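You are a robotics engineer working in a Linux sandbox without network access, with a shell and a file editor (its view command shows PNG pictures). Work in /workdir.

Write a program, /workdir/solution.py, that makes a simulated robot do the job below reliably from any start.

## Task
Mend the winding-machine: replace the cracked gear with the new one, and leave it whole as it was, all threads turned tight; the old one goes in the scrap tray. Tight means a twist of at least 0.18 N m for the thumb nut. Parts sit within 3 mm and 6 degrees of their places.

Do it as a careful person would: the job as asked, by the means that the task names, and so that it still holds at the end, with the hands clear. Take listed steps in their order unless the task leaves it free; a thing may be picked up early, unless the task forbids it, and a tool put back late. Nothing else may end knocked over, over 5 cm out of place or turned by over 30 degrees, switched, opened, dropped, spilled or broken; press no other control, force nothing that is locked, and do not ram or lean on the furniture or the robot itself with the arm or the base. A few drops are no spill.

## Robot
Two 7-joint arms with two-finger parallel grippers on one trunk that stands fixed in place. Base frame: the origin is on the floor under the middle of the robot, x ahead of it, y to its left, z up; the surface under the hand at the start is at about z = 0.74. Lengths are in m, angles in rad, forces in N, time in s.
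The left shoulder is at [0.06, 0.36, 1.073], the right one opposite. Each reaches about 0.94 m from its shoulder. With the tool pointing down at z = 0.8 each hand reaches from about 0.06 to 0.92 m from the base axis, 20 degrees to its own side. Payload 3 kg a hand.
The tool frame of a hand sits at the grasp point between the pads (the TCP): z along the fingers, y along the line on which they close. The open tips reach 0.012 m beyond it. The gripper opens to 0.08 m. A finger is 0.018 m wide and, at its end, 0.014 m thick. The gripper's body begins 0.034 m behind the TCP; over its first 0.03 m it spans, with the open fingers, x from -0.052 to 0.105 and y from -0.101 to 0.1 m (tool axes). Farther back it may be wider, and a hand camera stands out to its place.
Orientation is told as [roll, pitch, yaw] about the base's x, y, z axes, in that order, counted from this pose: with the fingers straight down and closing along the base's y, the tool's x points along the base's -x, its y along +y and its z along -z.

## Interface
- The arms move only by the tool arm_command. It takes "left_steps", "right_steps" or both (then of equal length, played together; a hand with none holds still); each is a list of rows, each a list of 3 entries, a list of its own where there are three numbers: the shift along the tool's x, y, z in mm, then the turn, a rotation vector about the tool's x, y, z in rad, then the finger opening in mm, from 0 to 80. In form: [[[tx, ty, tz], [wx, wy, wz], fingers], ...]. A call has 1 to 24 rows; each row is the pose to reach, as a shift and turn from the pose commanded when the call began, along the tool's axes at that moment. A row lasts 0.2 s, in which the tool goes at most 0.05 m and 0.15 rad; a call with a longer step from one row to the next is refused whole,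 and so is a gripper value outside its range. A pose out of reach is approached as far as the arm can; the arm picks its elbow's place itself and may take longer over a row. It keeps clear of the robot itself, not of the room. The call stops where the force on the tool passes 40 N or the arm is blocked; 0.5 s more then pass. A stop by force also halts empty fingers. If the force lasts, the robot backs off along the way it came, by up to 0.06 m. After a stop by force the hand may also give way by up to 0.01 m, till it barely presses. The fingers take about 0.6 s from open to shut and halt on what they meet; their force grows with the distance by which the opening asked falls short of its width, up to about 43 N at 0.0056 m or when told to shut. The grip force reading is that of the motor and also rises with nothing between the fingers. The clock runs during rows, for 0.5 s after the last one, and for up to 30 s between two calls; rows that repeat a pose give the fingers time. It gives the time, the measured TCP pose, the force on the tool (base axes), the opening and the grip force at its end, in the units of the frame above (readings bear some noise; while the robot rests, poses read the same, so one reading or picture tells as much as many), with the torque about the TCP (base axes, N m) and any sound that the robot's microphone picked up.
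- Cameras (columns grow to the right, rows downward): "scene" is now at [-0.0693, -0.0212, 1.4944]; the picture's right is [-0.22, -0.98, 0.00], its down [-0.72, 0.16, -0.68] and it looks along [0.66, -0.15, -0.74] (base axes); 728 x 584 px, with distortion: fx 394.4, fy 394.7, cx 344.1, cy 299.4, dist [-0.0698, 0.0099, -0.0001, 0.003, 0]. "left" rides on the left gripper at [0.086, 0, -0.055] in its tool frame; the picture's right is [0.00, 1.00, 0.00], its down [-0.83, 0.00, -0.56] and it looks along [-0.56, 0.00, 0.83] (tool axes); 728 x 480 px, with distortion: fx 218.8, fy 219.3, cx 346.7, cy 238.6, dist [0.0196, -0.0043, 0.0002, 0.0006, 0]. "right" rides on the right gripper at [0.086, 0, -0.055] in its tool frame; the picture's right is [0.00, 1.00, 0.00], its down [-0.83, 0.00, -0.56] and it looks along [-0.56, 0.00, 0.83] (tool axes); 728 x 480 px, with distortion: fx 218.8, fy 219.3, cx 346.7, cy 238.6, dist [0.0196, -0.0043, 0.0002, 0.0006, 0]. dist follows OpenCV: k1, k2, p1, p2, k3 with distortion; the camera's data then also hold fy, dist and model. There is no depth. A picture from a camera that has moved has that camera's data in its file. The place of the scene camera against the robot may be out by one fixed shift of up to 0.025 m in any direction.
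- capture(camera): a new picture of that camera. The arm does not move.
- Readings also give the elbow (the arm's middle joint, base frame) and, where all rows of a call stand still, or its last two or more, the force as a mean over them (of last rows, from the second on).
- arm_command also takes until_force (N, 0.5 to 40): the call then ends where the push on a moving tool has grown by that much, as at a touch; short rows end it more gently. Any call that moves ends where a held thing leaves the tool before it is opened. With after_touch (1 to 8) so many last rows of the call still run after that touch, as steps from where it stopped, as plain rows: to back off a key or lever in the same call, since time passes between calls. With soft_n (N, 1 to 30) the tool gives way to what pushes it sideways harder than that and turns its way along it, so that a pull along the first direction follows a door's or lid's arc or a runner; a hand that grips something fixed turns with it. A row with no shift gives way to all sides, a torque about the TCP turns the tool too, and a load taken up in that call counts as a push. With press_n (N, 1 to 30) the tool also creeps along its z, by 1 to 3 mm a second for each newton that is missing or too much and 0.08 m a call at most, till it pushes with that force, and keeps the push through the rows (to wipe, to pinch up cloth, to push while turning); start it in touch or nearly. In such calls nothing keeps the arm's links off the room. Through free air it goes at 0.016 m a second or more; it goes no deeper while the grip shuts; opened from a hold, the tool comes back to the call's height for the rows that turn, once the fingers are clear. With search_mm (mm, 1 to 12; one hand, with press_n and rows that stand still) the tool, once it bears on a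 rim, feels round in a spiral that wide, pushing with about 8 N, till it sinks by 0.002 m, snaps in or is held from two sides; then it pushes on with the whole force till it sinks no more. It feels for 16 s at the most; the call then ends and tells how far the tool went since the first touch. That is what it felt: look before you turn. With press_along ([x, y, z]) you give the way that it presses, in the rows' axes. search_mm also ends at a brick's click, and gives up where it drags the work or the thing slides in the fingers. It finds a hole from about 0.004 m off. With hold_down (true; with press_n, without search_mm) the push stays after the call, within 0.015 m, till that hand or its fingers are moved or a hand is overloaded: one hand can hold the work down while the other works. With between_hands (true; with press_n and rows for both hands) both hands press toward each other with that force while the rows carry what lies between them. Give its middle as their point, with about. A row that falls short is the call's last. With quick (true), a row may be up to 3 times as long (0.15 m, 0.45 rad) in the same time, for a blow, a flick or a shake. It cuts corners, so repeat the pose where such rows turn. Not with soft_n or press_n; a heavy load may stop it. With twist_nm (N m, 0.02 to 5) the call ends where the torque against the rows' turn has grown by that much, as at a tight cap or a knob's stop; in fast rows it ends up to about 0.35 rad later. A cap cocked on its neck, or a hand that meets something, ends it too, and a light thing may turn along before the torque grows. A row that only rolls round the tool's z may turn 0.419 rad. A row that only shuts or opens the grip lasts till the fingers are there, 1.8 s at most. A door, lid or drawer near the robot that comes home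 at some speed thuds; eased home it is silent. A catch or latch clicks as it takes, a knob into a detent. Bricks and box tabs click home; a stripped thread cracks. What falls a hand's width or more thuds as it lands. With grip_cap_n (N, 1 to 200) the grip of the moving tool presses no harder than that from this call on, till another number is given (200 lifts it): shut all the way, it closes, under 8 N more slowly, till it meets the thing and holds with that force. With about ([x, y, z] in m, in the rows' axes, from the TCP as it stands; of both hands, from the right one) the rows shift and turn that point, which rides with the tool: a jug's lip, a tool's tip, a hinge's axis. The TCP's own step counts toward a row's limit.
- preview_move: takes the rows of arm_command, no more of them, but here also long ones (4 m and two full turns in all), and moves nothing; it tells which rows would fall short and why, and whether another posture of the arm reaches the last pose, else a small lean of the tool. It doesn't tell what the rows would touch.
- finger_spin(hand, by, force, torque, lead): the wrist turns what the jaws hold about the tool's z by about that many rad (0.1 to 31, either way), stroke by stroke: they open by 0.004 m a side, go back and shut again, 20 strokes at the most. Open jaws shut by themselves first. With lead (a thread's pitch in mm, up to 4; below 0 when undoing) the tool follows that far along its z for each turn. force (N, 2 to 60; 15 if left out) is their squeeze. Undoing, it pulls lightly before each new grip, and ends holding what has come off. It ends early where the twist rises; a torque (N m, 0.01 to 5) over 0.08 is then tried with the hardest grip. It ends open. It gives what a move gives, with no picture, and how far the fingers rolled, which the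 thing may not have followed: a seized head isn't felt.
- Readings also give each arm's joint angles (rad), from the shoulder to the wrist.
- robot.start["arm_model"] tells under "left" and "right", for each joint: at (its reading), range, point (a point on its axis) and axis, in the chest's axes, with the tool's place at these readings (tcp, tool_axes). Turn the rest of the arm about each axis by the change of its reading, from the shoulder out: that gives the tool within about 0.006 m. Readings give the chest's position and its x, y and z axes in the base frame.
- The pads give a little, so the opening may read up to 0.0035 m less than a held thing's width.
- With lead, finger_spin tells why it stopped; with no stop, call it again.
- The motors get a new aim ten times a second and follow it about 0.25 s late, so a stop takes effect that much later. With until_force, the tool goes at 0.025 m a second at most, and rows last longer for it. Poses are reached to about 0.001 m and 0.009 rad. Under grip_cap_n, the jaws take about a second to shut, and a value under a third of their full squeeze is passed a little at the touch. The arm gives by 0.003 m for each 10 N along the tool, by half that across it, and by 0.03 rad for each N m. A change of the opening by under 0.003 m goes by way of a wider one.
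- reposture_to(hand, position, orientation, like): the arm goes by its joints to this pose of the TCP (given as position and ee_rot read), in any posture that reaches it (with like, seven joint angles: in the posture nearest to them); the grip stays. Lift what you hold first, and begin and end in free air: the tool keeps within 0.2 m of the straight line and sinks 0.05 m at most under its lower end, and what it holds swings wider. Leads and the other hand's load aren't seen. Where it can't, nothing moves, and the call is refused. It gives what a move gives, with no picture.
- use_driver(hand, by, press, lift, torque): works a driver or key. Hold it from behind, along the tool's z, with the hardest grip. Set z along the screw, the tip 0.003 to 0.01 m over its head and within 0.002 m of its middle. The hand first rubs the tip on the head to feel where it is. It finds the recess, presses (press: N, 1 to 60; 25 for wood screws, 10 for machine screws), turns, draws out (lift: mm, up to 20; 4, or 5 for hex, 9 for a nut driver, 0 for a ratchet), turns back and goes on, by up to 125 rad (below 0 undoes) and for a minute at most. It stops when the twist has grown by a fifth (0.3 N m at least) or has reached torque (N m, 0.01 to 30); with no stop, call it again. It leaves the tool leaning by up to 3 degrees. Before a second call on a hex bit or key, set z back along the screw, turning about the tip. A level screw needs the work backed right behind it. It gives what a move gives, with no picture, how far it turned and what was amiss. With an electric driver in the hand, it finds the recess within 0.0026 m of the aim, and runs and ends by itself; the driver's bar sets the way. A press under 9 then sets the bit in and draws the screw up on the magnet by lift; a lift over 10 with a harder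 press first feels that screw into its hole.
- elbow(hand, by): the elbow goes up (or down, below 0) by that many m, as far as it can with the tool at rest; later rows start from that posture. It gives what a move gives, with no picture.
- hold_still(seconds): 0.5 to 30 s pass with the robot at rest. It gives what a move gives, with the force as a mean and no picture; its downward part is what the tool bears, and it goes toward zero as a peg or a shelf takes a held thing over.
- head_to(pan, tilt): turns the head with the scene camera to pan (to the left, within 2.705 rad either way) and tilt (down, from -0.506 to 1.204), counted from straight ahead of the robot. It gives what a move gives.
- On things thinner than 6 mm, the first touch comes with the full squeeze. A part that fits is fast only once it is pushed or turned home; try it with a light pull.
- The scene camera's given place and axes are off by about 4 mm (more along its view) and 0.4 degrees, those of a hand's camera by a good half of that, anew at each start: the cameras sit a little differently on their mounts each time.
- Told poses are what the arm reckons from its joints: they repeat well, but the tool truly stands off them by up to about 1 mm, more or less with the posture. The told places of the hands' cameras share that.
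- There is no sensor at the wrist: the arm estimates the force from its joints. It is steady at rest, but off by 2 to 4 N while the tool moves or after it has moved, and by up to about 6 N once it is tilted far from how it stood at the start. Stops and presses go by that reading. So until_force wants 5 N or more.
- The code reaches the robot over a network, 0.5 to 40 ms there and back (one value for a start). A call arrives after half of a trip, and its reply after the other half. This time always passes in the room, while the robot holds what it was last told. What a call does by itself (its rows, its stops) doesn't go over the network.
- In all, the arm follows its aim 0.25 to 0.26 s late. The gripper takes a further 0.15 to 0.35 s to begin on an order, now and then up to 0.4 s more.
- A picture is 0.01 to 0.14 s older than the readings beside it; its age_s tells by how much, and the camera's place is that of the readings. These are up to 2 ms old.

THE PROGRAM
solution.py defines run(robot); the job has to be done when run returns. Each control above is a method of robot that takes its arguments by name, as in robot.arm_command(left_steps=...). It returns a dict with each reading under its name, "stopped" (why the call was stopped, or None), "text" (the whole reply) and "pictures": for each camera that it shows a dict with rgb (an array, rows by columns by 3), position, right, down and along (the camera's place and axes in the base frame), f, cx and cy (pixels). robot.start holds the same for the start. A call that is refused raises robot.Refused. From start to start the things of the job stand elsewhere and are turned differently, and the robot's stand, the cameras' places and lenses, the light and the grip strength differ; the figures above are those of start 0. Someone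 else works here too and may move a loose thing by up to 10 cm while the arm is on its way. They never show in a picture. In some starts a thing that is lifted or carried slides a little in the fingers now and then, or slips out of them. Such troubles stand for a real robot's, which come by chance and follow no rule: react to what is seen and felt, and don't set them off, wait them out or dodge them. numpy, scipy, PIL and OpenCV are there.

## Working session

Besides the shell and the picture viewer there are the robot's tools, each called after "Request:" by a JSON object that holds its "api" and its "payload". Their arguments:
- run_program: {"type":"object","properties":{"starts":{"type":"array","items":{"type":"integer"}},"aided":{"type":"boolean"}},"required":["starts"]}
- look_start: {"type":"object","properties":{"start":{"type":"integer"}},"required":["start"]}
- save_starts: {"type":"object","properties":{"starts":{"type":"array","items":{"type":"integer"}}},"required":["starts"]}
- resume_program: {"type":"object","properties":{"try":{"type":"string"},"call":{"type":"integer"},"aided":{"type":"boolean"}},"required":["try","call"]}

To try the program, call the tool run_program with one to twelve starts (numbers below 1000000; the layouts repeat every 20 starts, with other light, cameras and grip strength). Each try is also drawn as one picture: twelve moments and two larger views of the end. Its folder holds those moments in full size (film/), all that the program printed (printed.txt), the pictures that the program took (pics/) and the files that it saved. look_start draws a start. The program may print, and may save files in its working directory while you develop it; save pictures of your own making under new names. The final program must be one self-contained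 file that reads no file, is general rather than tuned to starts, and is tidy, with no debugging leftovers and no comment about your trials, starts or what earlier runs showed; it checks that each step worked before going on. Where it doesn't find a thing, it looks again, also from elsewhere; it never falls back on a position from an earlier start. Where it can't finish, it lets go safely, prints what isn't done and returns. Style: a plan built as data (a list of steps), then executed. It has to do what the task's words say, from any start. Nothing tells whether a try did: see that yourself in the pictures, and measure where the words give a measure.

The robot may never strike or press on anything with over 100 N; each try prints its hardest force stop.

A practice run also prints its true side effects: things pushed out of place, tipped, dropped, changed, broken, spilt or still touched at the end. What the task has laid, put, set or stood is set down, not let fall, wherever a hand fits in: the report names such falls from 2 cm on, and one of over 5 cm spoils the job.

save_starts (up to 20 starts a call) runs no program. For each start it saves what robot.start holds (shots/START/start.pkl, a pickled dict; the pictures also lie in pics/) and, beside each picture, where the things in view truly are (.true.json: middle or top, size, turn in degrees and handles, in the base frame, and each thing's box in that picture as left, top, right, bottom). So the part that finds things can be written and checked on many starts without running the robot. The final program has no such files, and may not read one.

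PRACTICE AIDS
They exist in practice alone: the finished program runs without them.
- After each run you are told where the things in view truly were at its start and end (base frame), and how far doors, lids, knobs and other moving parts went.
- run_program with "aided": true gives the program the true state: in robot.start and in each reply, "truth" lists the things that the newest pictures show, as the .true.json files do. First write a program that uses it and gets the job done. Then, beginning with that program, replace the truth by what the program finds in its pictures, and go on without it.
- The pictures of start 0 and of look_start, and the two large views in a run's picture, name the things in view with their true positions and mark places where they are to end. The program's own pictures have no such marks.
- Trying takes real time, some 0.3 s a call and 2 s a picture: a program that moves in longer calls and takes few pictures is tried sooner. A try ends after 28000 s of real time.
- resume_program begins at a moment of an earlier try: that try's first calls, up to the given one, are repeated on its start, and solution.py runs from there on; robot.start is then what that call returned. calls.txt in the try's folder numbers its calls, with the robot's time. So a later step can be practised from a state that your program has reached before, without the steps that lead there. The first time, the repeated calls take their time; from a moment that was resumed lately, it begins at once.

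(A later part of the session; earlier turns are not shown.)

```bash
cd /workdir && cat src/d_hand.py src/e_bench.py
```

```text
# ---------------------------------------------------------------- a hand

TABLE_HEIGHT = 0.74
REACH = 0.78  # level distance from the shoulder, with the fingers pointing down
TO_TOOL_AXES = np.array([-1, 1, -1])


def finger_pair(opening, corners):
    """One piece on each finger, from corners (half width, outward from the pad's face, height) in mm."""
    return [np.array([(i * x, side * (opening / MM / 2 + y), z) for x, y, z in corners for i in (-1, 1)]) * MM
            for side in (-1, 1)]


OPEN_PADS = Mark(finger_pair(80 * MM, [(6.7, -0.3, -11.1), (6.7, 10.5, -11.15), (8.75, 0.1, -7),
                                       (9.2, 0.1, 5.2), (9.5, 8.95, 5.25)]), (DARK,))


def hand_in_picture(opening):
    return (finger_pair(opening, [(9, 0, -11.5), (9, 14.5, -11.5), (10, 0, 6), (10, 16, 6)])
            + finger_pair(opening, [(10, 6, 5), (10, 17, 4), (15, 20, 36), (15, 48, 36), (12, 36, 18)])
            + [block((-17, 60), (-110, 110), (34, 70))])


@lru_cache
def hand_points(opening):
    """Points all through the fingers, the gripper's body, its plug and its camera."""
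    fingers = (finger_pair(opening, [(9, 0, -12), (9, 14, -12), (10, 0, 6), (10, 16, 6)])
               + finger_pair(opening, [(10, 4, 5), (10, 17, 4), (15, 18, 36), (15, 48, 36), (12, 40, 17)]))
    body = [block((-33, 33), (-101, 101), (34, 100)), block((33, 52), (-101, 101), (44, 100)),
            block((-105, -33), (-50, 50), (54, 100)), block((-60, -33), (-50, 50), (40, 54))]
    return np.concatenate([filled(fingers), filled(body, 10 * MM)])


class Relief:
    """The height of what stands on each spot of the table, all things widened by a margin."""
    CELL, SIZE = 2 * MM, np.array([600, 1000])

    def __init__(self, points, margin):
        heights = np.full(self.SIZE, TABLE_HEIGHT)
        np.maximum.at(heights, self.cells(points), points[:, 2])
        width = 2 * round(margin / self.CELL) + 1
        self.heights = cv2.dilate(heights, cv2.getStructuringElement(cv2.MORPH_ELLIPSE, (width, width)))

    def cells(self, points):
        cells = np.round(points[:, :2] / self.CELL).astype(int) + (0, self.SIZE[1] // 2)
        return tuple(np.clip(cells, 0, self.SIZE - 1).T)

    def gaps(self, points):
        """How high each point is over what stands under it."""
        return points[:, 2] - self.heights[self.cells(points)]


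def calibrated(shots, mount, winder=None):
    """The camera's true frame on the hand, and the winder's, from (view, hand frame) with the fingers wide open."""
    error, plate = np.eye(4), np.eye(4) if winder is None else winder
    doubt = (4 * MM,) * 3 + (0.005,) * 3 + (20 * MM,) * 3 + (0.0005, 0.0005, 0.3)
    for reach in (16, 12, 8, 5, 3, 2, 2):
        rows = []
        for view, at in shots:
            view.camera = at @ error @ mount
            sights = [(OPEN_PADS, at, 0)] + ([] if winder is None else [(WINDER.marks[0], plate, 1)])
            for mark, frame, is_plate in sights:
                points, slope, miss, found = view.misfit(mark, frame, reach)
                local = slope @ at[:3, :3]
                by_camera = -np.hstack([local, np.cross(placed(inverse(at), points), local)])
                by_plate = is_plate * np.hstack([slope, np.cross(points - plate[:3, 3], slope)])
                rows.append((np.hstack([by_camera, by_plate]), miss, found))
        strayed = np.concatenate(gap(np.eye(4), error) + gap(levelled(plate), plate))
        step = robust_step(*map(np.concatenate, zip(*rows)), doubt, strayed, reach)
        error, plate = nudged(error, step[:3], step[3:6]), nudged(plate, step[6:9], step[9:])
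    for view, at in shots:
        view.camera = at @ error @ mount
    return error @ mount, levelled(plate)


class Hand:
    """Moves one arm, takes its pictures and keeps track of what it holds."""

    def __init__(self, robot, side):
        self.robot, self.side = robot, side
        model = robot.start["arm_model"][side]
        self.shoulder = pose(*model["point"][0])
        self.rest = pose(0.40, 0.42 if side == "left" else -0.42, TABLE_HEIGHT + 0.31)
        self.wrist_sense = -np.sign(np.dot(model["axis"][-1], model["tool_axes"][2]))
        self.wrist_range = np.array(model["range"][-1])
        self.opening = 80 * MM  # of the fingers whenever they hold nothing
        self.load = None        # the part that they hold
        self.hold = None        # that part's frame in the hand
        self.note(robot.start)
        self.told_mount = self.mount = inverse(self.at) @ camera_frame(robot.start["pictures"][side])

    def note(self, reply):
        roll, pitch, yaw = reply[f"{self.side}_ee_rot"]
        self.at = pose(*reply[f"{self.side}_position"], yaw, pitch, roll)
        self.width = reply[f"{self.side}_gripper_width"]
        self.yaw_room = np.sort((self.wrist_range - reply[f"{self.side}_joint angles"][-1]) * self.wrist_sense)

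    def reaches(self, frame):
        return apart(self.shoulder, frame) < REACH

    def within_reach(self, frame):
        back = gap(frame, self.shoulder)[0] * (1, 1, 0)
        return nudged(frame, back * max(0, 1 - REACH / norm(back)))

    def send(self, rows, **options):
        """Play rows of (shift, turn) in the hand's axes; returns why the arm stopped, if it did."""
        fingers = 0 if self.load else round(self.opening / MM, 1)
        steps = [[(TO_TOOL_AXES * shift / MM).tolist(), (TO_TOOL_AXES * turn).tolist(), fingers]
                 for shift, turn in rows]
        width, reply = self.width, self.robot.arm_command(**{f"{self.side}_steps": steps}, **options)
        self.note(reply)
        if self.load and width < self.load.kind.width + 2.5 * MM:  # a tapered load narrows as it slides down
            self.hold = self.hold @ pose(z=(self.width - width) * self.load.kind.taper)
        stopped = reply["stopped"] or ""
        if self.load and (self.width < 4 * MM or "left the tool" in stopped):
            lost, self.load = self.load, None
            raise Setback(f"the {lost.name} is not in the fingers")
        return stopped

    def path(self, target, pace=40 * MM):
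        """Frames, a row apart, from here to the target, turning the way that the wrist allows."""
        middle = self.yaw_room.mean()
        yaw = middle + wrapped(yaw_of(target) - yaw_of(self.at) - middle)
        shift, lean = gap(self.at, turned(target, -yaw))
        count = int(max(norm(shift) / pace, (abs(yaw) + norm(lean)) / 0.135)) + 1
        return [turned(nudged(self.at, shift * share, lean * share), yaw * share)
                for share in np.arange(1, count + 1) / count]

    def follow(self, frames, **options):
        for first in range(0, len(frames), 24):
            stopped = self.send([gap(np.eye(4), inverse(self.at) @ frame) for frame in frames[first:first + 24]],
                                **options)
            if stopped:
                return stopped
        return ""

    def go(self, target):
        """Move through free air."""
        stopped = self.follow(self.path(target, 25 * MM if self.load else 40 * MM))
        if stopped:
            raise Setback(stopped)

    def align(self, target):
        """Move through free air, and take out what is left of the error."""
        for _ in range(2):
            shift, turn = gap(self.at, target)
            if norm(shift[:2]) < 0.45 * MM and abs(shift[2]) < 1 * MM and norm(turn) < 0.005:
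                break
            self.go(target)
        if norm(gap(self.at, target)[0]) > 3 * MM:
            raise Setback(f"the {self.side} hand does not reach")

    def feel(self, target, force, pace=3 * MM):
        """Move gently; tells whether something stopped the hand with that force."""
        return bool(self.follow(self.path(target, pace), until_force=force))

    def feel_for_hole(self, force):
        self.follow([self.at] * 4, press_n=force, search_mm=4)

    def twist(self, yaw, lead=0.0, pace=0.41, **options):
        """Turn about the fingers' axis, rising by the lead for each turn; tells whether the torque stopped it."""
        angles = np.linspace(0, yaw, int(abs(yaw) / pace) + 2)[1:]
        stopped = self.send([(np.array([0, 0, lead * a / TURN]), np.array([0, 0, a])) for a in angles], **options)
        if stopped and "torque grew" not in stopped:
            raise Setback(stopped)
        return bool(stopped)

    def grip(self, part):
        self.load, self.hold = part, inverse(self.at) @ part.frame
        self.hold[1, 3] = 0
        self.follow([self.at], grip_cap_n=part.kind.squeeze)
        if abs(self.width - part.kind.width) > 2.5 * MM:
            self.let_go()
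            raise Setback(f"the fingers did not close on the {part.name} as they should")

    def let_go(self):
        if self.load:
            self.load.frame, self.load = self.at @ self.hold, None
        self.follow([self.at])

    def shot(self):
        """A picture as it comes, and the hand's frame for it."""
        picture = self.robot.capture(camera=self.side)["pictures"][self.side]
        self.at[:3, :3] = (camera_frame(picture) @ inverse(self.told_mount))[:3, :3]
        return View(picture, self.at @ self.mount), self.at.copy()

    def look(self):
        view, at = self.shot()
        return view.without(hand_in_picture(self.width), at)


# ---------------------------------------------------------------- the bench

CLEARANCE = 10 * MM  # kept from all things on the way
# Places of the hand (ahead, left, up, yaw) from which to see a spot on the mat and what is around it.
LOOKOUTS = [(0.045, 0, 0.15, 0), (-0.06, 0, 0.2, 0), (0, 0, 0.18, 90 * DEG), (0, 0, 0.18, 180 * DEG),
            (-0.04, 0.15, 0.22, 0), (-0.04, -0.15, 0.22, 0)]


@dataclass(eq=False)
class Thing:
    name: str
    kind: Kind
    seat: np.ndarray = None   # its frame on the winder
    berth: tuple = (0, 0)     # where it waits on the mat, in mm ahead and left of the winder
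    frame: np.ndarray = None  # where it last rested


def on_winder(y, z, yaw=0.0):
    return pose(0, y * MM, z * MM, yaw)


class Bench:
    """Knows where the things are, looks for them, and leads the hands between them."""

    def __init__(self, robot):
        self.robot = robot
        self.left, self.right = Hand(robot, "left"), Hand(robot, "right")
        self.hand = self.right
        self.things = {thing.name: thing for thing in (
            Thing("winder", WINDER),
            Thing("scrap tray", TRAY),
            Thing("pinion", PINION, on_winder(PINION_Y, 18)),
            Thing("cracked gear", CRACKED_GEAR, on_winder(AXLE_Y, 18), (0, 192)),
            Thing("new gear", NEW_GEAR, on_winder(AXLE_Y, 18), (0, -220)),
            Thing("bridge", BRIDGE, on_winder(0, 32, 90 * DEG), (-172, 0)),
            Thing("first nut", NUT, on_winder(-STUD_Y, 40), (-100, -40)),
            Thing("second nut", NUT, on_winder(STUD_Y, 40), (-100, 85)),
            Thing("crank", CRANK, on_winder(AXLE_Y, 42), (-100, -128)),
            Thing("cap", CAP, on_winder(AXLE_Y, 54), (-100, 22)),
            Thing("cone", CONE, on_winder(PINION_Y, 42), (-145, 240)))}
        self.winder, self.tray = self.things["winder"], self.things["scrap tray"]
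        self.mat = None  # spots all over the mat

    # ---- what is known

    def seat(self, part):
        return self.winder.frame @ part.seat

    def is_mounted(self, part):
        return part.seat is not None and apart(part.frame, self.seat(part)) < 4 * MM

    def others(self, thing=None):
        return [other for other in self.things.values()
                if other.frame is not None and other not in (thing, self.hand.load)]

    def relief(self, margin, but=None):
        things = [placed(other.frame, other.kind.points) for other in self.others(but)]
        return Relief(np.concatenate([self.mat] + things), margin)

    # ---- looking

    def look(self):
        view, load = self.hand.look(), self.hand.load
        return view.without(load.kind.solid, self.hand.at @ self.hand.hold) if load else view

    def screened(self, view, things):
        for thing in things:
            view = view.without(thing.kind.solid, thing.frame)
        return view

    def sight(self, views, thing, guess, turning=False, doubt=STANDING):
        """The best match for a thing near the guess; turning, if it may be turned any way."""
        kind = thing.kind
        views = [self.screened(view, [other for other in self.others(thing) if above(other.frame, guess) > 3 * MM])
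                 for view in views]
        if not kind.period:
            return match(views, kind.marks, guess, doubt[:5] + (1e-6,))
        if turning or kind.period <= 30 * DEG:
            return match_turned(views, kind, guess, doubt)
        return match(views, kind.marks, guess, doubt)

    def spot(self, views, thing):
        """The best match for a thing anywhere in these pictures."""
        kind = thing.kind
        attitudes = [kind.resting(yaw=yaw) for yaw in np.arange(0, kind.period or DEG, 15 * DEG)]
        frames = guesses([self.screened(view, self.others(thing)) for view in views], kind, self.mat, attitudes)
        frames.append(self.winder.frame if thing.seat is None else self.seat(thing) @ pose(pitch=kind.lean))
        found = best(self.sight(views, thing, frame) for frame in frames)
        beside = lathe((5, 0), sides=4) if found.share < kind.sure + 0.15 else [(0, 0, 0)]
        return best([found] + [self.sight(views, thing, nudged(found.frame, shift)) for shift in beside])

    def spot_fallen(self, views, part, span):
        """The best match for a part in any attitude, within the span around where it is thought to be."""
        others, colours = self.others(part), part.kind.colours
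        floor = grid(pose(*part.frame[:2, 3], TABLE_HEIGHT), (span, span), VOXEL).transpose(1, 0, 2)
        spots = floor[:, :, None] + np.arange(0, 0.13, VOXEL)[:, None] * (0, 0, 1)
        hits, seen = 0.0, 0.0
        for view in views:
            # A colour counts for little where another thing of that colour stands.
            alike = [self.screened(view, [other for other in others if c in other.kind.colours]) for c in colours]
            likeness = sum(view.mask((c,)) * (0.3 * view.visible + 0.7 * v.visible) for c, v in zip(colours, alike))
            pixels = view.pixels(spots.reshape(len(spots), -1, 3))
            hits, seen = hits + sample(likeness, pixels), seen + sample(view.visible, pixels)
        free = self.relief(2 * MM, but=part).gaps(spots.reshape(-1, 3)) > 0
        near_mat = Relief(self.mat, 20 * MM if LIGHT in colours else 80 * MM).gaps(floor.reshape(-1, 3)) < -MM
        evidence = ((hits / np.maximum(seen, 2.5)).ravel() ** 2 * free).reshape(len(near_mat), -1) * near_mat[:, None]
        return match_tumbled(views, part.kind, evidence.reshape(spots.shape[:3]), spots[0, 0, 0])

    def overlook(self, frame, lookout=LOOKOUTS[0]):
        """A picture of a place, from no farther out than over the winder."""
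        ahead, left, up, yaw = lookout
        x, _, z = self.winder.frame[:3, 3]
        self.travel(self.hand.within_reach(pose(min(frame[0, 3], x) + ahead, frame[1, 3] + left, z + up, yaw)))
        return self.look()

    def search(self, thing, around):
        """Look for a thing from several sides of a place, and from over each likely spot."""
        for lookout in LOOKOUTS:
            found = self.spot([self.overlook(around, lookout)], thing)
            if thing.kind.sure / 2 < found.share < thing.kind.sure:
                found = self.spot([self.overlook(found.frame)], thing)
            if found.share >= thing.kind.sure:
                return found.frame
        raise Setback(f"the {thing.name} is nowhere to be seen")

    def locate(self, thing, look_at):
        """Look at a thing, following it if it has moved; returns the picture that shows it."""
        for _ in range(5):
            view = look_at(thing)
            last, found = thing.frame, self.sight([view], thing, thing.frame)
            if found.share < thing.kind.sure:
                thing.frame = self.search(thing, last)
                continue
            thing.frame = found.frame
            if apart(last, found.frame) < 2.5 * MM:
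                return view
        raise Setback(f"the {thing.name} cannot be made out")

    def from_afar(self, thing):
        return self.overlook(thing.frame)

    def from_close_by(self, part):
        self.travel(raised(self.stance(part), part.kind.height - part.kind.grip + 28 * MM), part.kind.opening)
        return self.look()

    def locate_winder(self):
        """Follow the winder, which stands loose, and move what is on it along."""
        riders = {part: inverse(self.winder.frame) @ part.frame for part in self.others() if self.is_mounted(part)}
        yaw = yaw_of(self.winder.frame)
        view = self.locate(self.winder, self.from_afar)
        self.winder.frame = min(all_round(self.winder.frame, 180 * DEG), key=lambda f: abs(wrapped(yaw_of(f) - yaw)))
        for part, place in riders.items():
            part.frame = self.winder.frame @ place
        return view

    def glance(self):
        """Roughly where the winder stands, by the head's camera."""
        pan, tilt = self.robot.start["head pan, tilt"]
        for turn in (0, 0.5, -0.5):
            self.robot.head_to(pan=pan + turn, tilt=tilt)
            picture = self.robot.capture(camera="scene")["pictures"]["scene"]
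            frame, size = largest_patch([View(picture, camera_frame(picture))], (PURPLE,), TABLE_HEIGHT + PLATE_TOP)
            if abs(size[1] - PLATE_LENGTH) < 0.1:
                return frame
        raise Setback("the winder is nowhere to be seen")

    def survey(self):
        """Find all things, and how the right hand's camera sits on its mount."""
        for hand in (self.left, self.right):
            hand.go(hand.rest)
        shots, over = [], raised(self.glance(), 0.175)
        for yaw in (0, -70, 90, 180):
            self.hand.go(pose(*over[:3, 3], yaw * DEG))
            shots.append(self.hand.shot())
        plate, _ = largest_patch([view for view, _ in shots], (PURPLE,), TABLE_HEIGHT + PLATE_TOP)
        self.hand.mount, winder = calibrated(shots, self.hand.told_mount, raised(plate, -PLATE_TOP))
        views = [view.without(hand_in_picture(self.hand.width), at) for view, at in shots]
        self.mat = grid(*largest_patch(views, (MAT,), winder[2, 3]), 4 * MM).reshape(-1, 3)
        self.take_stock(views, winder)
        for thing in (self.things["new gear"], self.tray):
            found = self.spot(views, thing)
            thing.frame = found.frame if found.share >= thing.kind.sure else self.search(thing, found.frame)

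    def take_stock(self, views, winder):
        """Note which way the winder faces, and how its crank and wheels are turned."""
        cone, crank, old, new, pinion = map(self.things.get, ("cone", "crank", "cracked gear", "new gear", "pinion"))
        ways = all_round(winder, 180 * DEG)
        green = coverage(views, CONE.colours, np.array([placed(way @ cone.seat, CONE.points) for way in ways]))
        if green.max() < 0.7:
            raise Setback("the winder cannot be made out")
        self.winder.frame = ways[green.argmax()]
        for part in self.things.values():
            if part.seat is not None and part is not new:
                part.frame = self.seat(part) @ pose(pitch=part.kind.lean)
        for part in (crank, old):
            part.frame = self.sight(views, part, part.frame, turning=True).frame
        crank_yaw, teeth_yaw = (yaw_of(inverse(self.winder.frame) @ part.frame) for part in (crank, old))
        yaw = crank_yaw - CRANK_PHASE + wrapped(teeth_yaw - crank_yaw + CRANK_PHASE, old.kind.period)
        for part, turn in ((old, yaw), (new, yaw), (crank, yaw + CRANK_PHASE), (pinion, PINION_PHASE + RATIO * yaw)):
            part.seat = pose(*part.seat[:3, 3], turn)
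        old.frame, pinion.frame = self.seat(old), self.seat(pinion)

    # ---- moving

    def use(self, hand):
        """Work on with this hand, the other one out of the way."""
        if hand is not self.hand:
            self.withdraw()
            self.hand = hand

    def withdraw(self):
        self.hand.go(raised(self.hand.at, above(self.hand.rest, self.hand.at) / 2))
        self.hand.go(self.hand.rest)

    def travel(self, target, opening=None):
        """Rise, cross and sink to the target, no higher than what stands in the way asks for."""
        hand, obstacles = self.hand, self.obstacles()
        boxes = hand_boxes(hand.width) + hand_boxes(opening or hand.width)
        if hand.load:
            boxes.append(placed(hand.hold, hand.load.kind.points))
        route = [hand.at] + hand.path(target, 10 * MM)
        height = max(lowest(frame, boxes, obstacles, CLEARANCE) for frame in route) + CLEARANCE
        if height > hand.at[2, 3] + 2 * MM:
            hand.go(raised(hand.at, height - hand.at[2, 3]))
        hand.opening = opening or hand.opening
        if height > target[2, 3] + 2 * MM:
            hand.go(raised(target, height - target[2, 3]))
        hand.go(target)

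    def easiest(self, stances, part):
        """Of these frames of the hand, the least turned one in which it has room around the part; or None."""
        boxes, obstacles = hand_boxes(part.kind.opening), self.obstacles(but=part)
        for stance in sorted(stances, key=lambda frame: abs(wrapped(yaw_of(frame) - 6 * DEG))):
            if lowest(stance, boxes, obstacles, 2 * MM) < stance[2, 3]:
                return stance
        return None

    def stance(self, part):
        """The frame of the hand in which to grip a part."""
        stance = self.easiest(all_round(raised(levelled(part.frame), part.kind.grip), part.kind.grip_turn), part)
        if stance is None:
            raise Setback(f"there is no room to grip the {part.name}")
        return stance

    def berth(self, part, views=()):
        """The frame of the hand in which to set its load down: on free mat, as near its berth as can be."""
        x, y, _ = self.winder.frame[:3, 3]
        kind, nearby = part.kind, cKDTree(self.obstacles()[:, :2])
        attitude = kind.resting(yaw=yaw_of(self.seat(part)))
        foot = placed(attitude, kind.points[kind.points[:, 2] < 8 * MM]) * (1, 1, 0)
        around = np.concatenate([foot[::3] + shift for shift in lathe((10, 0), sides=4)])
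        for spot in self.mat[np.argsort(norm(self.mat[:, :2] - (x, y) - np.multiply(part.berth, MM), axis=1))][:4000:3]:
            if nearby.query((foot + spot)[:, :2])[0].min() < 7 * MM:
                continue
            if views and coverage(views, NOT_MAT, (around + spot)[None])[0] > 0.1:
                continue
            places = all_round(nudged(attitude, spot), kind.seat_turn)
            stance = self.easiest([place @ inverse(self.hand.hold) for place in places], part)
            if stance is not None and self.hand.reaches(stance):
                return stance
        raise Setback(f"there is no room for the {part.name}")
```

```bash
cd /workdir && cat src/f_job.py
```

```text
# ---------------------------------------------------------------- the job

TRIES = 6
TIGHT = 0.35         # N m; well over what the task asks for
STROKE = 4.55        # rad that the wrist turns a nut in one go
NIP = 0.25           # rad more after the torque was felt, since that reading is coarse
SLID = (3 * MM, 0.3 * MM, 3 * MM, 0.01, 0.03, 0.03)


class Job(Bench):
    """The steps of the plan. Each starts from what it sees, so it can be tried again."""

    def take_hold(self, part):
        hand = self.hand
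        view = self.locate(part, self.from_close_by)
        if part.kind in (NEW_GEAR, CRACKED_GEAR) and not self.is_mounted(part):
            yaws = yaw_of(part.frame) + np.arange(6) * part.kind.period
            part.frame = pose(*part.frame[:3, 3], hexagon_yaw(view, part.frame, yaws))
        stance = self.stance(part)
        hand.align(raised(stance, above(hand.at, stance)))
        if hand.feel(stance, 12, pace=5 * MM):
            raise Setback(f"the fingers met something on their way to the {part.name}")
        hand.align(stance)
        hand.grip(part)

    def lift(self):
        """Draw the load straight up, off the mat or until it is free of its seat."""
        hand, part = self.hand, self.hand.load
        frame, rise = hand.at @ hand.hold, 6 * MM
        if apart(frame, self.seat(part)) < 10 * MM:
            rise = max(rise, above(self.seat(part), frame) + part.kind.entry + CLEARANCE)
        if hand.feel(raised(hand.at, rise), part.kind.push, pace=4 * MM):
            raise Setback(f"the {part.name} does not come free")

    def set_down(self, stance):
        hand, part = self.hand, self.hand.load
        self.travel(raised(stance, CLEARANCE + 2 * MM))
        if not hand.feel(raised(stance, -8 * MM), 6, pace=2.5 * MM):
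            raise Setback(f"nothing bears the {part.name}")
        rest = stance @ hand.hold
        hand.let_go()
        part.frame = rest
        self.clear_off(part)

    def clear_off(self, part):
        self.hand.go(raised(self.hand.at, part.kind.height - part.kind.grip + 28 * MM))

    def put_aside(self):
        part = self.hand.load
        self.travel(raised(self.berth(part), 30 * MM))
        self.set_down(self.berth(part, [self.screened(self.look(), self.others())]))

    def take_off(self, part):
        self.locate_winder()
        self.take_hold(part)
        if part.kind is NUT and self.is_mounted(part):
            self.undo_thread(part)
        self.lift()
        self.put_aside()
        self.locate(part, self.from_close_by)

    def scrap(self, part):
        tray = self.tray
        if not self.right.reaches(tray.frame):
            if not self.left.reaches(part.frame):
                self.use(self.right)
                self.take_off(part)
            self.use(self.left)
            self.travel(raised(levelled(tray.frame), 0.15), 80 * MM)
            self.left.mount, _ = calibrated([self.left.shot()], self.left.told_mount)
        self.locate(tray, self.from_afar)
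        self.take_hold(part)
        self.lift()
        places = all_round(raised(tray.frame, TRAY_FLOOR), 15 * DEG)
        self.set_down(self.easiest([place @ inverse(self.hand.hold) for place in places], part))
        view = self.locate(tray, self.from_afar)
        found = self.sight([view], part, part.frame)
        if found.share < part.kind.sure or apart(found.frame, tray.frame) > 20 * MM:
            raise Setback(f"the {part.name} does not lie in the tray")
        self.use(self.right)

    def check_hold(self):
        """Note where the load hangs in the fingers, and make sure that it has not slid far."""
        hand, part = self.hand, self.hand.load
        if not part.kind.taper:
            found = match([hand.look().within(hand.at)], part.kind.marks, hand.hold, SLID, (12, 8, 5, 3, 2, 2))
            if above(hand.hold, found.frame) > 2 * MM or apart(hand.hold, found.frame) > 2.5 * MM:
                hand.hold = nudged(hand.hold, gap(hand.hold, found.frame)[0])
        if norm(placed(hand.hold, (0, 0, part.kind.grip))) > 4 * MM:
            raise Setback(f"the {part.name} has slid in the fingers")

    def is_proud(self, part):
        return above(self.hand.at @ self.hand.hold, self.seat(part)) > part.kind.proud

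    def insert(self, part, turn):
        """Bring the load onto its seat, turned by so much; where it catches, feel for the way in."""
        hand, kind = self.hand, part.kind
        places = all_round(turned(self.seat(part), turn), kind.seat_turn)
        home = self.easiest([place @ inverse(hand.hold) for place in places], part)
        self.travel(raised(home, kind.entry + CLEARANCE))
        self.check_hold()
        height = kind.entry + 6 * MM
        for probe in kind.probes:
            aim = turned(home, probe * DEG)
            hand.align(raised(aim, height))
            hand.feel(raised(aim, -8 * MM), kind.push, pace=2 * MM)
            if self.is_proud(part):
                self.check_hold()
            if self.is_proud(part):
                hand.go(raised(hand.at, 2 * MM))
                hand.feel_for_hole(kind.push + 3)
            if not self.is_proud(part):
                return
            height = above(hand.at, home) + 3 * MM
            hand.go(raised(hand.at, 3 * MM))
        raise Setback(f"the {part.name} does not go onto its seat")

    def confirm(self, part, view, slack=3.5 * DEG):
        """Make sure by a picture that the part sits in its place."""
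        seat, kind = self.seat(part), part.kind
        found = self.sight([view], part, pose(*seat[:3, 3], yaw_of(seat if kind.period else part.frame), kind.lean))
        if found.share < kind.sure or apart(found.frame, seat) > 2.5 * MM:
            raise Setback(f"the {part.name} is not seen in its place")
        part.frame = found.frame
        if kind.period and abs(self.askew(part, part.frame, kind.period)) > slack:
            raise Setback(f"the {part.name} is turned from how it stood")

    def askew(self, part, frame, period):
        return wrapped(yaw_of(frame) - yaw_of(self.seat(part)), period)

    def fit(self, part, mate=None):
        """Put a part on; if it has a mate, it is turned to engage that, and then back to how it stood."""
        hand, view, turn = self.hand, self.locate_winder(), 0.0
        if mate:
            turn = self.askew(mate, self.sight([view], mate, self.seat(mate)).frame, mate.kind.period)
            turn /= RATIO if mate.kind is PINION else 1
        self.take_hold(part)
        if not self.is_mounted(part):
            self.lift()
            self.insert(part, turn)
        if part.kind is NUT:
            self.tighten(part)
        elif mate:
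            hand.twist(-self.askew(part, hand.at @ hand.hold, part.kind.seat_turn), pace=0.05)
        hand.let_go()
        self.clear_off(part)
        self.confirm(part, self.locate_winder())

    def regrip(self, nut, stroke):
        """Take the nut anew, with room in the wrist for this stroke."""
        hand = self.hand
        hand.let_go()
        hand.twist(hand.yaw_room.mean() - stroke / 2)
        hand.grip(nut)

    def undo_thread(self, nut):
        hand = self.hand
        for stroke in range(1, 16):
            self.regrip(nut, STROKE)
            hand.twist(STROKE, THREAD_PITCH)
            if stroke * STROKE / TURN * THREAD_PITCH > THREAD_LENGTH:
                low = hand.at
                if not hand.feel(raised(low, 6 * MM), nut.kind.push, pace=2 * MM):
                    return
                hand.go(low)
        raise Setback(f"the {nut.name} does not come off")

    def tighten(self, nut):
        """Run the nut down, the last bit slowly, until three fresh grips in a row find it tight."""
        hand, home = self.hand, raised(self.seat(nut), nut.kind.grip)
        left, slowly, firm = THREAD_LENGTH / THREAD_PITCH * TURN, False, 0
        for _ in range(40):
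            stroke, pace = (2.2, 0.1) if slowly else (STROKE, 0.41)
            self.regrip(nut, -stroke)
            stopped = hand.twist(-stroke, THREAD_PITCH * (above(hand.at, home) > MM), pace, twist_nm=TIGHT)
            firm = firm + 1 if slowly and stopped else 0
            if firm == 2:
                hand.twist(-NIP, pace=0.05)
            if firm == 3:
                return
            left -= stroke / (2 if stopped else 1)
            slowly = stopped or left < STROKE
        raise Setback(f"the {nut.name} does not come tight")

    def inspect(self, *parts):
        view = self.locate_winder()
        for part in parts:
            self.confirm(part, view, slack=6 * DEG)

    def recover(self):
        """Put down what the hand holds, and free the hand."""
        hand = self.hand
        try:
            if hand.load:
                self.lift()
                self.put_aside()
        except (Setback, self.robot.Refused):
            if hand.load:
                hand.feel(raised(hand.at, -0.15), 6)
        hand.let_go()
        hand.go(raised(hand.at, 30 * MM))


PLAN = [
    (Job.survey,),
    (Job.take_off, "cone"),
    (Job.take_off, "cap"),
    (Job.take_off, "crank"),
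    (Job.take_off, "first nut"),
    (Job.take_off, "second nut"),
    (Job.take_off, "bridge"),
    (Job.scrap, "cracked gear"),
    (Job.fit, "new gear", "pinion"),
    (Job.fit, "bridge"),
    (Job.fit, "first nut"),
    (Job.fit, "second nut"),
    (Job.fit, "crank", "new gear"),
    (Job.fit, "cap"),
    (Job.fit, "cone"),
    (Job.inspect, "new gear", "first nut", "second nut", "crank", "cap", "cone"),
    (Job.withdraw,),
]


def describe(step):
    return " ".join([step[0].__name__.replace("_", " "), *step[1:2]])


def attempt(job, step):
    """Carry out one step, trying again after a setback; tells whether it was done."""
    action, *names = step
    for _ in range(TRIES):
        try:
            action(job, *map(job.things.get, names))
            return True
        except (Setback, job.robot.Refused) as trouble:
            print(f"{describe(step)}: {trouble}")
        try:
            job.recover()
        except (Setback, job.robot.Refused) as trouble:
            print(f"freeing the hand: {trouble}")
    return False


def run(robot):
    job = Job(robot)
    for done, step in enumerate(PLAN):
        if not attempt(job, step):
            print("Not done:", ", ".join(map(describe, PLAN[done:])))
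            attempt(job, PLAN[-1])
            return
    print("The winder is mended.")
```

```bash
cd /workdir && cat build.sh && cat dev/log.py && cat dev/x2.py && cat dev/ed.py dev/sum.sh
```

```text
#!/bin/sh
# build.sh [extra dev files]
cd /workdir; cat src/*.py "$@" > solution.py; python -c "import solution" && wc -l solution.py


# ================= dev logging =================
import pickle, time, functools, json, traceback
np.set_printoptions(precision=1, suppress=True, linewidth=220)
_log = open('log.txt', 'w')
class _S: t = 0; truth = []; job = None; n = 0; depth = 0; reply = None
def _p(*a): print('%6.1f' % _S.t, '  ' * _S.depth, *a, file=_log, flush=True)
def _f(F):
    if F is None: return 'None'
    return '(%.1f %.1f %.1f y%.1f t%.1f)' % (*(F[:3, 3] * 1000), yaw_of(F) / DEG, tilt_of(F) / DEG)
_NAMES = {'winder': 'winder base', 'new gear': 'gear', 'bridge': 'gear bridge', 'first nut': 'thumb nut', 'second nut': 'thumb nut', 'cap': 'axle cap', 'cone': 'winding cone'}
def _true(thing, F=None):
    F = thing.frame if F is None else F
    T = [t for t in _S.truth if t['name'] == _NAMES.get(thing.name, thing.name) and 'centre' in t]
    if not T or F is None: return ''
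    t = min(T, key=lambda t: norm(np.array(t['centre']) - F[:3, 3]))
    G = pose(*t['centre'][:2], t['foot_top_z'][0], (t['yaw'] + (180 if thing.kind in (CRANK, BRIDGE) else 90)) * DEG)
    if thing.kind is CRANK: G = G @ pose(.0164, 0, .001)
    if thing.kind is CRACKED_GEAR: G = G @ pose(-.003)
    return 'ERR %s yaw %.1f tilt %s' % ((F - G)[:3, 3] * 1000, wrapped(yaw_of(F) - yaw_of(G), 60 * DEG if thing.kind not in (CRANK, BRIDGE) else TURN) / DEG, t['tilt'])
class _Robot:
    def __init__(s, r): s._r = r; s.start = r.start; s.Refused = r.Refused
    def __getattr__(s, name):
        def call(**kw):
            try: o = getattr(s._r, name)(**kw)
            except s.Refused as e: _p('REFUSED', name, e); raise
            _S.t = o.get('time_s', _S.t); _S.reply = o
            t = o.get('truth')
            if t is not None: _S.truth = t['things'] if isinstance(t, dict) else t
            if name == 'arm_command':
                h = 'left' if 'left_steps' in kw else 'right'; rows = kw[h + '_steps']
                _p('.', h[0], len(rows), np.array(rows[-1][0]), '%.2f' % rows[-1][1][2], rows[-1][2], {k: v for k, v in kw.items() if 'steps' not in k} or '', '->', np.array(o[h + '_position']) * 1000, np.array(o[h + '_ee_rot']) / DEG,
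                   'w%.1f g%.0f' % (o[h + '_gripper_width'] * 1000, o[h + '_grip_force']), 'f', np.array(o[h + '_ft_force']), 'tz', o[h + '_wrist_torque'][2], 'q7', o[h + '_joint angles'][6], (o['stopped'] or '')[:110], 'HEARD %s' % o['heard'] if o.get('heard') else '')
            if name == 'capture':
                _S.n += 1; pic = dict(o['pictures'][kw['camera']]); j = _S.job
                cv2.imwrite('p%03d.png' % _S.n, pic.pop('rgb')[:, :, ::-1])
                pic.update(at=j.hand.at, mount=j.hand.mount, told=j.hand.told_mount, w=j.hand.width, truth=_S.truth, load=j.hand.load and j.hand.load.name, hold=j.hand.hold, frames={k: v.frame for k, v in j.things.items()}, seats={k: v.seat for k, v in j.things.items()}, cam=kw['camera'])
                pickle.dump(pic, open('p%03d.pkl' % _S.n, 'wb')); _p('PIC', _S.n, kw['camera'])
            return o
        return call
def _wrap(cls, name, after=None, quiet=False):
    fn = getattr(cls, name)
    @functools.wraps(fn)
    def w(self, *a, **k):
        if not quiet: _p('>', name, *[x.name for x in a if isinstance(x, Thing)])
        _S.depth += 1
        try: r = fn(self, *a, **k)
        except Setback as e:
            if not getattr(e, 'told', 0): e.told = 1; _p('SETBACK', e)
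            raise
        finally: _S.depth -= 1
        if after: after(self, r, *a, **k)
        return r
    setattr(cls, name, w)
for _n in ('survey', 'take_off', 'scrap', 'fit', 'inspect', 'withdraw', 'recover', 'search', 'put_aside', 'undo_thread', 'tighten', 'lift', 'check_hold'):
    _wrap(Job, _n)
_wrap(Job, 'sight', lambda s, r, views, thing, guess, **k: _p('SIGHT', thing.name, _f(r.frame), 'moved', gap(guess, r.frame)[0] * 1000, 'share %.2f' % r.share, _true(thing, r.frame)), True)
_wrap(Job, 'take_hold', lambda s, r, p: _p('HELD', p.name, 'w%.1f' % (s.hand.width * 1000), _f(s.hand.hold), _true(p, s.hand.at @ s.hand.hold)))
_wrap(Job, 'insert', lambda s, r, p, *a: _p('INSERTED', p.name, 'turn', r and round(r / DEG, 1), 'rel', _f(inverse(s.seat(p)) @ s.hand.at @ s.hand.hold), _true(p, s.hand.at @ s.hand.hold)))
_match = match
def match(views, marks, guess, doubt=STANDING, *a, **k):
    r = _match(views, marks, guess, doubt, *a, **k)
    if doubt is SLID:
        h = _S.job.hand; _p('INHAND', h.load.name, np.concatenate(gap(guess, r.frame)) * 1000, 'share %.2f' % r.share, _true(h.load, h.at @ h.hold))
    return r
PLAN = [(getattr(Job, s[0].__name__),) + s[1:] for s in PLAN]
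_init = Job.__init__
def _i(self, robot): _S.job = self; _init(self, robot)
Job.__init__ = _i
_run = run
def run(robot):
    try: _run(_Robot(robot))
    except Exception: _p(traceback.format_exc()); raise
    _p('END cpu %.0f' % time.process_time())
import zlib
def probe(job):
    hand = job.hand; R = job.robot
    rng = np.random.default_rng(zlib.crc32(R.start['pictures']['scene']['rgb'].tobytes())); job.rng = rng
    wx, wy, wz = job.winder.frame[:3, 3]
    _p('X ranges', R.start['arm_model']['right']['range'])
    top = pose(wx - .165, wy + .02, wz + .12, 90 * DEG)
    job.travel(top, 26 * MM)
    for yaw in (0, 90, 180, -90):
        for pitch in (-30, 50, 75):
            fr = hand.path(pose(wx - .1, wy, wz + .02, yaw * DEG) @ pose(pitch=pitch * DEG))
            fr = fr[::-1][::len(fr) // 12 + 1][::-1]
            rows = [gap(np.eye(4), inverse(hand.at) @ f) for f in fr]
            o = R.preview_move(right_steps=[[(TO_TOOL_AXES * a / MM).tolist(), (TO_TOOL_AXES * b).tolist(), 26] for a, b in rows])
            _p('X preview', yaw, pitch, {k: v for k, v in o.items() if k not in ('truth', 'pictures')})
    tests = [(p, 0) for p in (-40, -32, -26, -20, 0, 25, 35, 42, 48, 55, 62, 70, 80)] + [(0, r) for r in (-30, -22, 15, 22, 30)] + [(35, 15), (-18, 15)]
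    for k in rng.permutation(len(tests))[:5]:
        p, r = tests[k]
        try:
            T = top @ pose(pitch=p * DEG) @ pose(roll=r * DEG)
            hand.go(T); hand.go(raised(T, -.04 if p > 60 or p < -30 else -.065))
            hit = hand.feel(raised(T, -.125), 7, pace=2 * MM)
            up = hand.at[2, :3]
            _p('X touch', p, r, hit, 'h %.1f' % ((hand.at[2, 3] - wz) * 1000), 'up', up * 100, 'f', _S.reply['right_ft_force'], _S.reply['right_wrist_torque'])
            hand.go(T)
        except Setback as e: _p('X fail', p, r, e)
        hand.go(top)
def drop(job, part):
    hand, rng = job.hand, job.rng
    job.locate_winder(); job.take_hold(part); job.lift()
    to = job.berth(part); a = hand.at[:3, 3]; s = rng.uniform(.25, 1.0)
    spot = a + (to[:3, 3] - a) * s * (.5 if part.kind is CONE else 1); spot[2] = max(a[2], .9 if part.kind is CONE else .85)
    job.travel(pose(*spot, yaw_of(hand.at)))
    tilt = rng.choice([0, 45, 70])
    if tilt: hand.go(raised(hand.at, .02) @ pose(pitch=tilt * DEG))
    hand.let_go(); hand.go(raised(hand.at, .05)); hand.go(levelled(hand.at))
    hand.opening = .08; part.frame = None
    for yaw in (-70, 0, 90, 180):
        hand.go(pose(*spot[:2], .93, yaw * DEG)); job.look(); _p('X far', part.name)
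    T = [t for t in _S.truth if t['name'] == _NAMES.get(part.name, part.name) and 'centre' in t]
    _p('X truth', tilt, T)
    if T:
        for yaw in (180, 90, 0, -70):
            hand.go(pose(*T[0]['centre'][:2], .865, yaw * DEG) @ pose(.02)); job.look(); _p('X near', part.name)
    hand.go(pose(*hand.at[:2, 3], .92))
PLAN = PLAN[:1] + [(probe,), (drop, 'cone'), (drop, 'cap'), (drop, 'crank'), PLAN[-1]]
TRIES = 1
def sub(f,*pairs):
    f='/workdir/src/'+f; s=open(f).read()
    for a,b in zip(pairs[::2],pairs[1::2]):
        assert s.count(a)==1,(s.count(a),a)
        s=s.replace(a,b)
    open(f,'w').write(s)
def span(f,a,b,new):
    f='/workdir/src/'+f; s=open(f).read(); assert s.count(a)==1,(s.count(a),a); i=s.index(a); j=s.index(b,i+1)
    open(f,'w').write(s[:i]+new+s[j:])
#!/bin/sh
# sum.sh NNN : setbacks and anomalies
for d in runs/$1_*; do echo "== $d"; grep 'SETBACK\|> search\|REFUSED\|Trace\|HEARD [^ps]\|press_n' $d/log.txt | sed 's/  */ /g; s/\. [rl] 4 .*press_n.*->/FEEL/' | cut -c1-${2:-70} | tr '\n' '|'; echo; done
```

```bash
cd /workdir && cat dev/t15.py dev/v3.py dev/v4.py; ls runs | tr '\n' ' '
```

```text
exec(open('dev/v4.py').read())
import time,re,sys,os
def trial(r,ns,name,span,centre=None,show=None):
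    V=[P(r,n) for n in ns]; b=B(V[0]); part=b.things[name]
    T=[t for v in V for t in v.p['truth'] if t['name']==NAMES.get(name,name) and 'centre' in t]
    if not T or T[-1]['centre'][2]<.7: return
    mid=np.mean([v.p['at'][:3,3] for v in V],0) if centre is None else centre
    t=min(T[::-1],key=lambda t:round(norm(np.array(t['centre'])[:2]-mid[:2]),1) if 'nut' in name else 0)
    part.frame=pose(*mid); t0=time.time(); m=b.spot_fallen(V,part,span)
    c=placed(m.frame,(part.kind.points.min(0)+part.kind.points.max(0))/2)
    print(r,name,span,'err',np.round((c-t['centre'])*1000,1),'tilt %.0f/%d'%(tilt_of(m.frame)/DEG,t['tilt']),'share %.2f w %.2f %.0fs'%(m.share,m.weight,time.time()-t0),flush=True)
    if show is not None:
        R=np.ptp(part.kind.points,axis=0).max()*.6+.012
        show.append(np.hstack([crop(v,t['centre'],R,180,[v.misfit(k,m.frame,2)[0] for k in part.kind.fallen]) for v in V[-4:]]))
    return m
if __name__=='__main__':
  if sys.argv[1]=='real':
    S=[]
    trial('013_start26',[28,29,30,31,32,33],'second nut',.5,[.537,.036,.76],S)
    trial('013_start32',[36,37,38,39,40],'bridge',.5,[.46,-.15,.76],S)
    trial('013_start34',[40,41,42,43],'cracked gear',.5,[.71,.185,.76],S)
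    trial('013_start37',[17,18,19,20],'crank',.5,[.675,-.14,.76],S)
    cv2.imwrite('v/c.png',np.vstack([np.hstack(S[:2]),np.hstack(S[2:])]))
  else:
    for d in sorted(glob.glob('runs/014_*')):
        r=os.path.basename(d)
        for name in sys.argv[2:]:
            ns=pics(r,'X %s %s'%(sys.argv[1],name))
            if len(ns)==4: trial(r,ns,name,.6 if sys.argv[1]=='far' else .16)
exec(open('dev/v2.py').read())
def P(run,n):
    run=glob.glob(f'runs/{run}')[0]
    p=pickle.load(open(f'{run}/p{n:03d}.pkl','rb')); p['rgb']=cv2.imread(f'{run}/p{n:03d}.png')[:,:,::-1]
    v=View(p,p['at']@p['mount']).without(hand_in_picture(p['w']),p['at']); v.p=p; return v
class FakeRobot:
    start=pickle.load(open('shots/3/start.pkl','rb'))
def B(v):
    b=Job(FakeRobot)
    for k,t in b.things.items(): t.frame=v.p['frames'][k]; t.seat=v.p['seats'][k]
    b.hand.at=v.p['at']; b.hand.width=v.p['w']; b.hand.hold=v.p['hold']; b.hand.load=b.things.get(v.p['load'])
    if b.winder.frame is not None:
        b.mat=grid(nudged(levelled(b.winder.frame),(-.04,0,0)),(.325,.85),.004).reshape(-1,3)
    return b
PAL=np.array([(128,128,0),(128,0,128),(0,200,0),(0,0,255),(0,140,255),(255,255,255),(30,30,30)],np.uint8)
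def lab(v): return np.hstack([v.rgb[:,:,::-1].astype(np.uint8),(PAL[v.labels]*(0.4+0.6*v.visible[...,None])).astype(np.uint8)])[::-1,::-1].copy()
def pics(run,pat):
    import re
    n=0;out=[]
    for l in open(glob.glob(f'runs/{run}')[0]+'/log.txt'):
        m=re.search(r'PIC (\d+)',l)
        if m: n=int(m.group(1))
        if re.search(pat,l) and n not in out: out.append(n)
    return out
exec(open('dev/v3.py').read())
NAMES = {'winder': 'winder base', 'new gear': 'gear', 'bridge': 'gear bridge', 'first nut': 'thumb nut', 'second nut': 'thumb nut', 'cap': 'axle cap', 'cone': 'winding cone'}
def crop(v,c,r=.03,n=180,lines=()):
    im=cv2.imread(v.file) if hasattr(v,'file') else v.p['rgb'][:,:,::-1].copy()
    u=v.pixels(np.array(c)); h=r*219/max(placed(inverse(v.camera),c)[2],.03); k=n/(2*h)
    M=np.array([[-k,0,n/2+k*u[0]],[0,-k,n/2+k*u[1]]]); im=cv2.warpAffine(im,M,(n,n),flags=cv2.INTER_CUBIC)
    for pts in lines:
        for q in v.pixels(pts)@M[:,:2].T+M[:,2]: cv2.circle(im,(int(round(q[0])),int(round(q[1]))),0,(0,255,255),-1)
    return im
002_start0 003_start0 004_start0 005_start0 006_start1 006_start13 006_start3 007_start1 008_start1 009_start10 009_start16 009_start19 009_start2 009_start4 009_start5 009_start7 009_start8 010_start1 010_start3 010_start8 011_start1 011_start3 012_start0 012_start10 012_start13 012_start16 012_start19 012_start2 012_start4 012_start5 012_start6 012_start7 012_start8 012_start9 013_start21 013_start23 013_start26 013_start31 013_start32 013_start34 013_start35 013_start37 013_start38 013_start39 013_start51 013_start52 014_start0 014_start1 014_start14 014_start19 014_start2 014_start3 014_start4 014_start5 014_start6 014_start7 014_start8 014_start9 
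```

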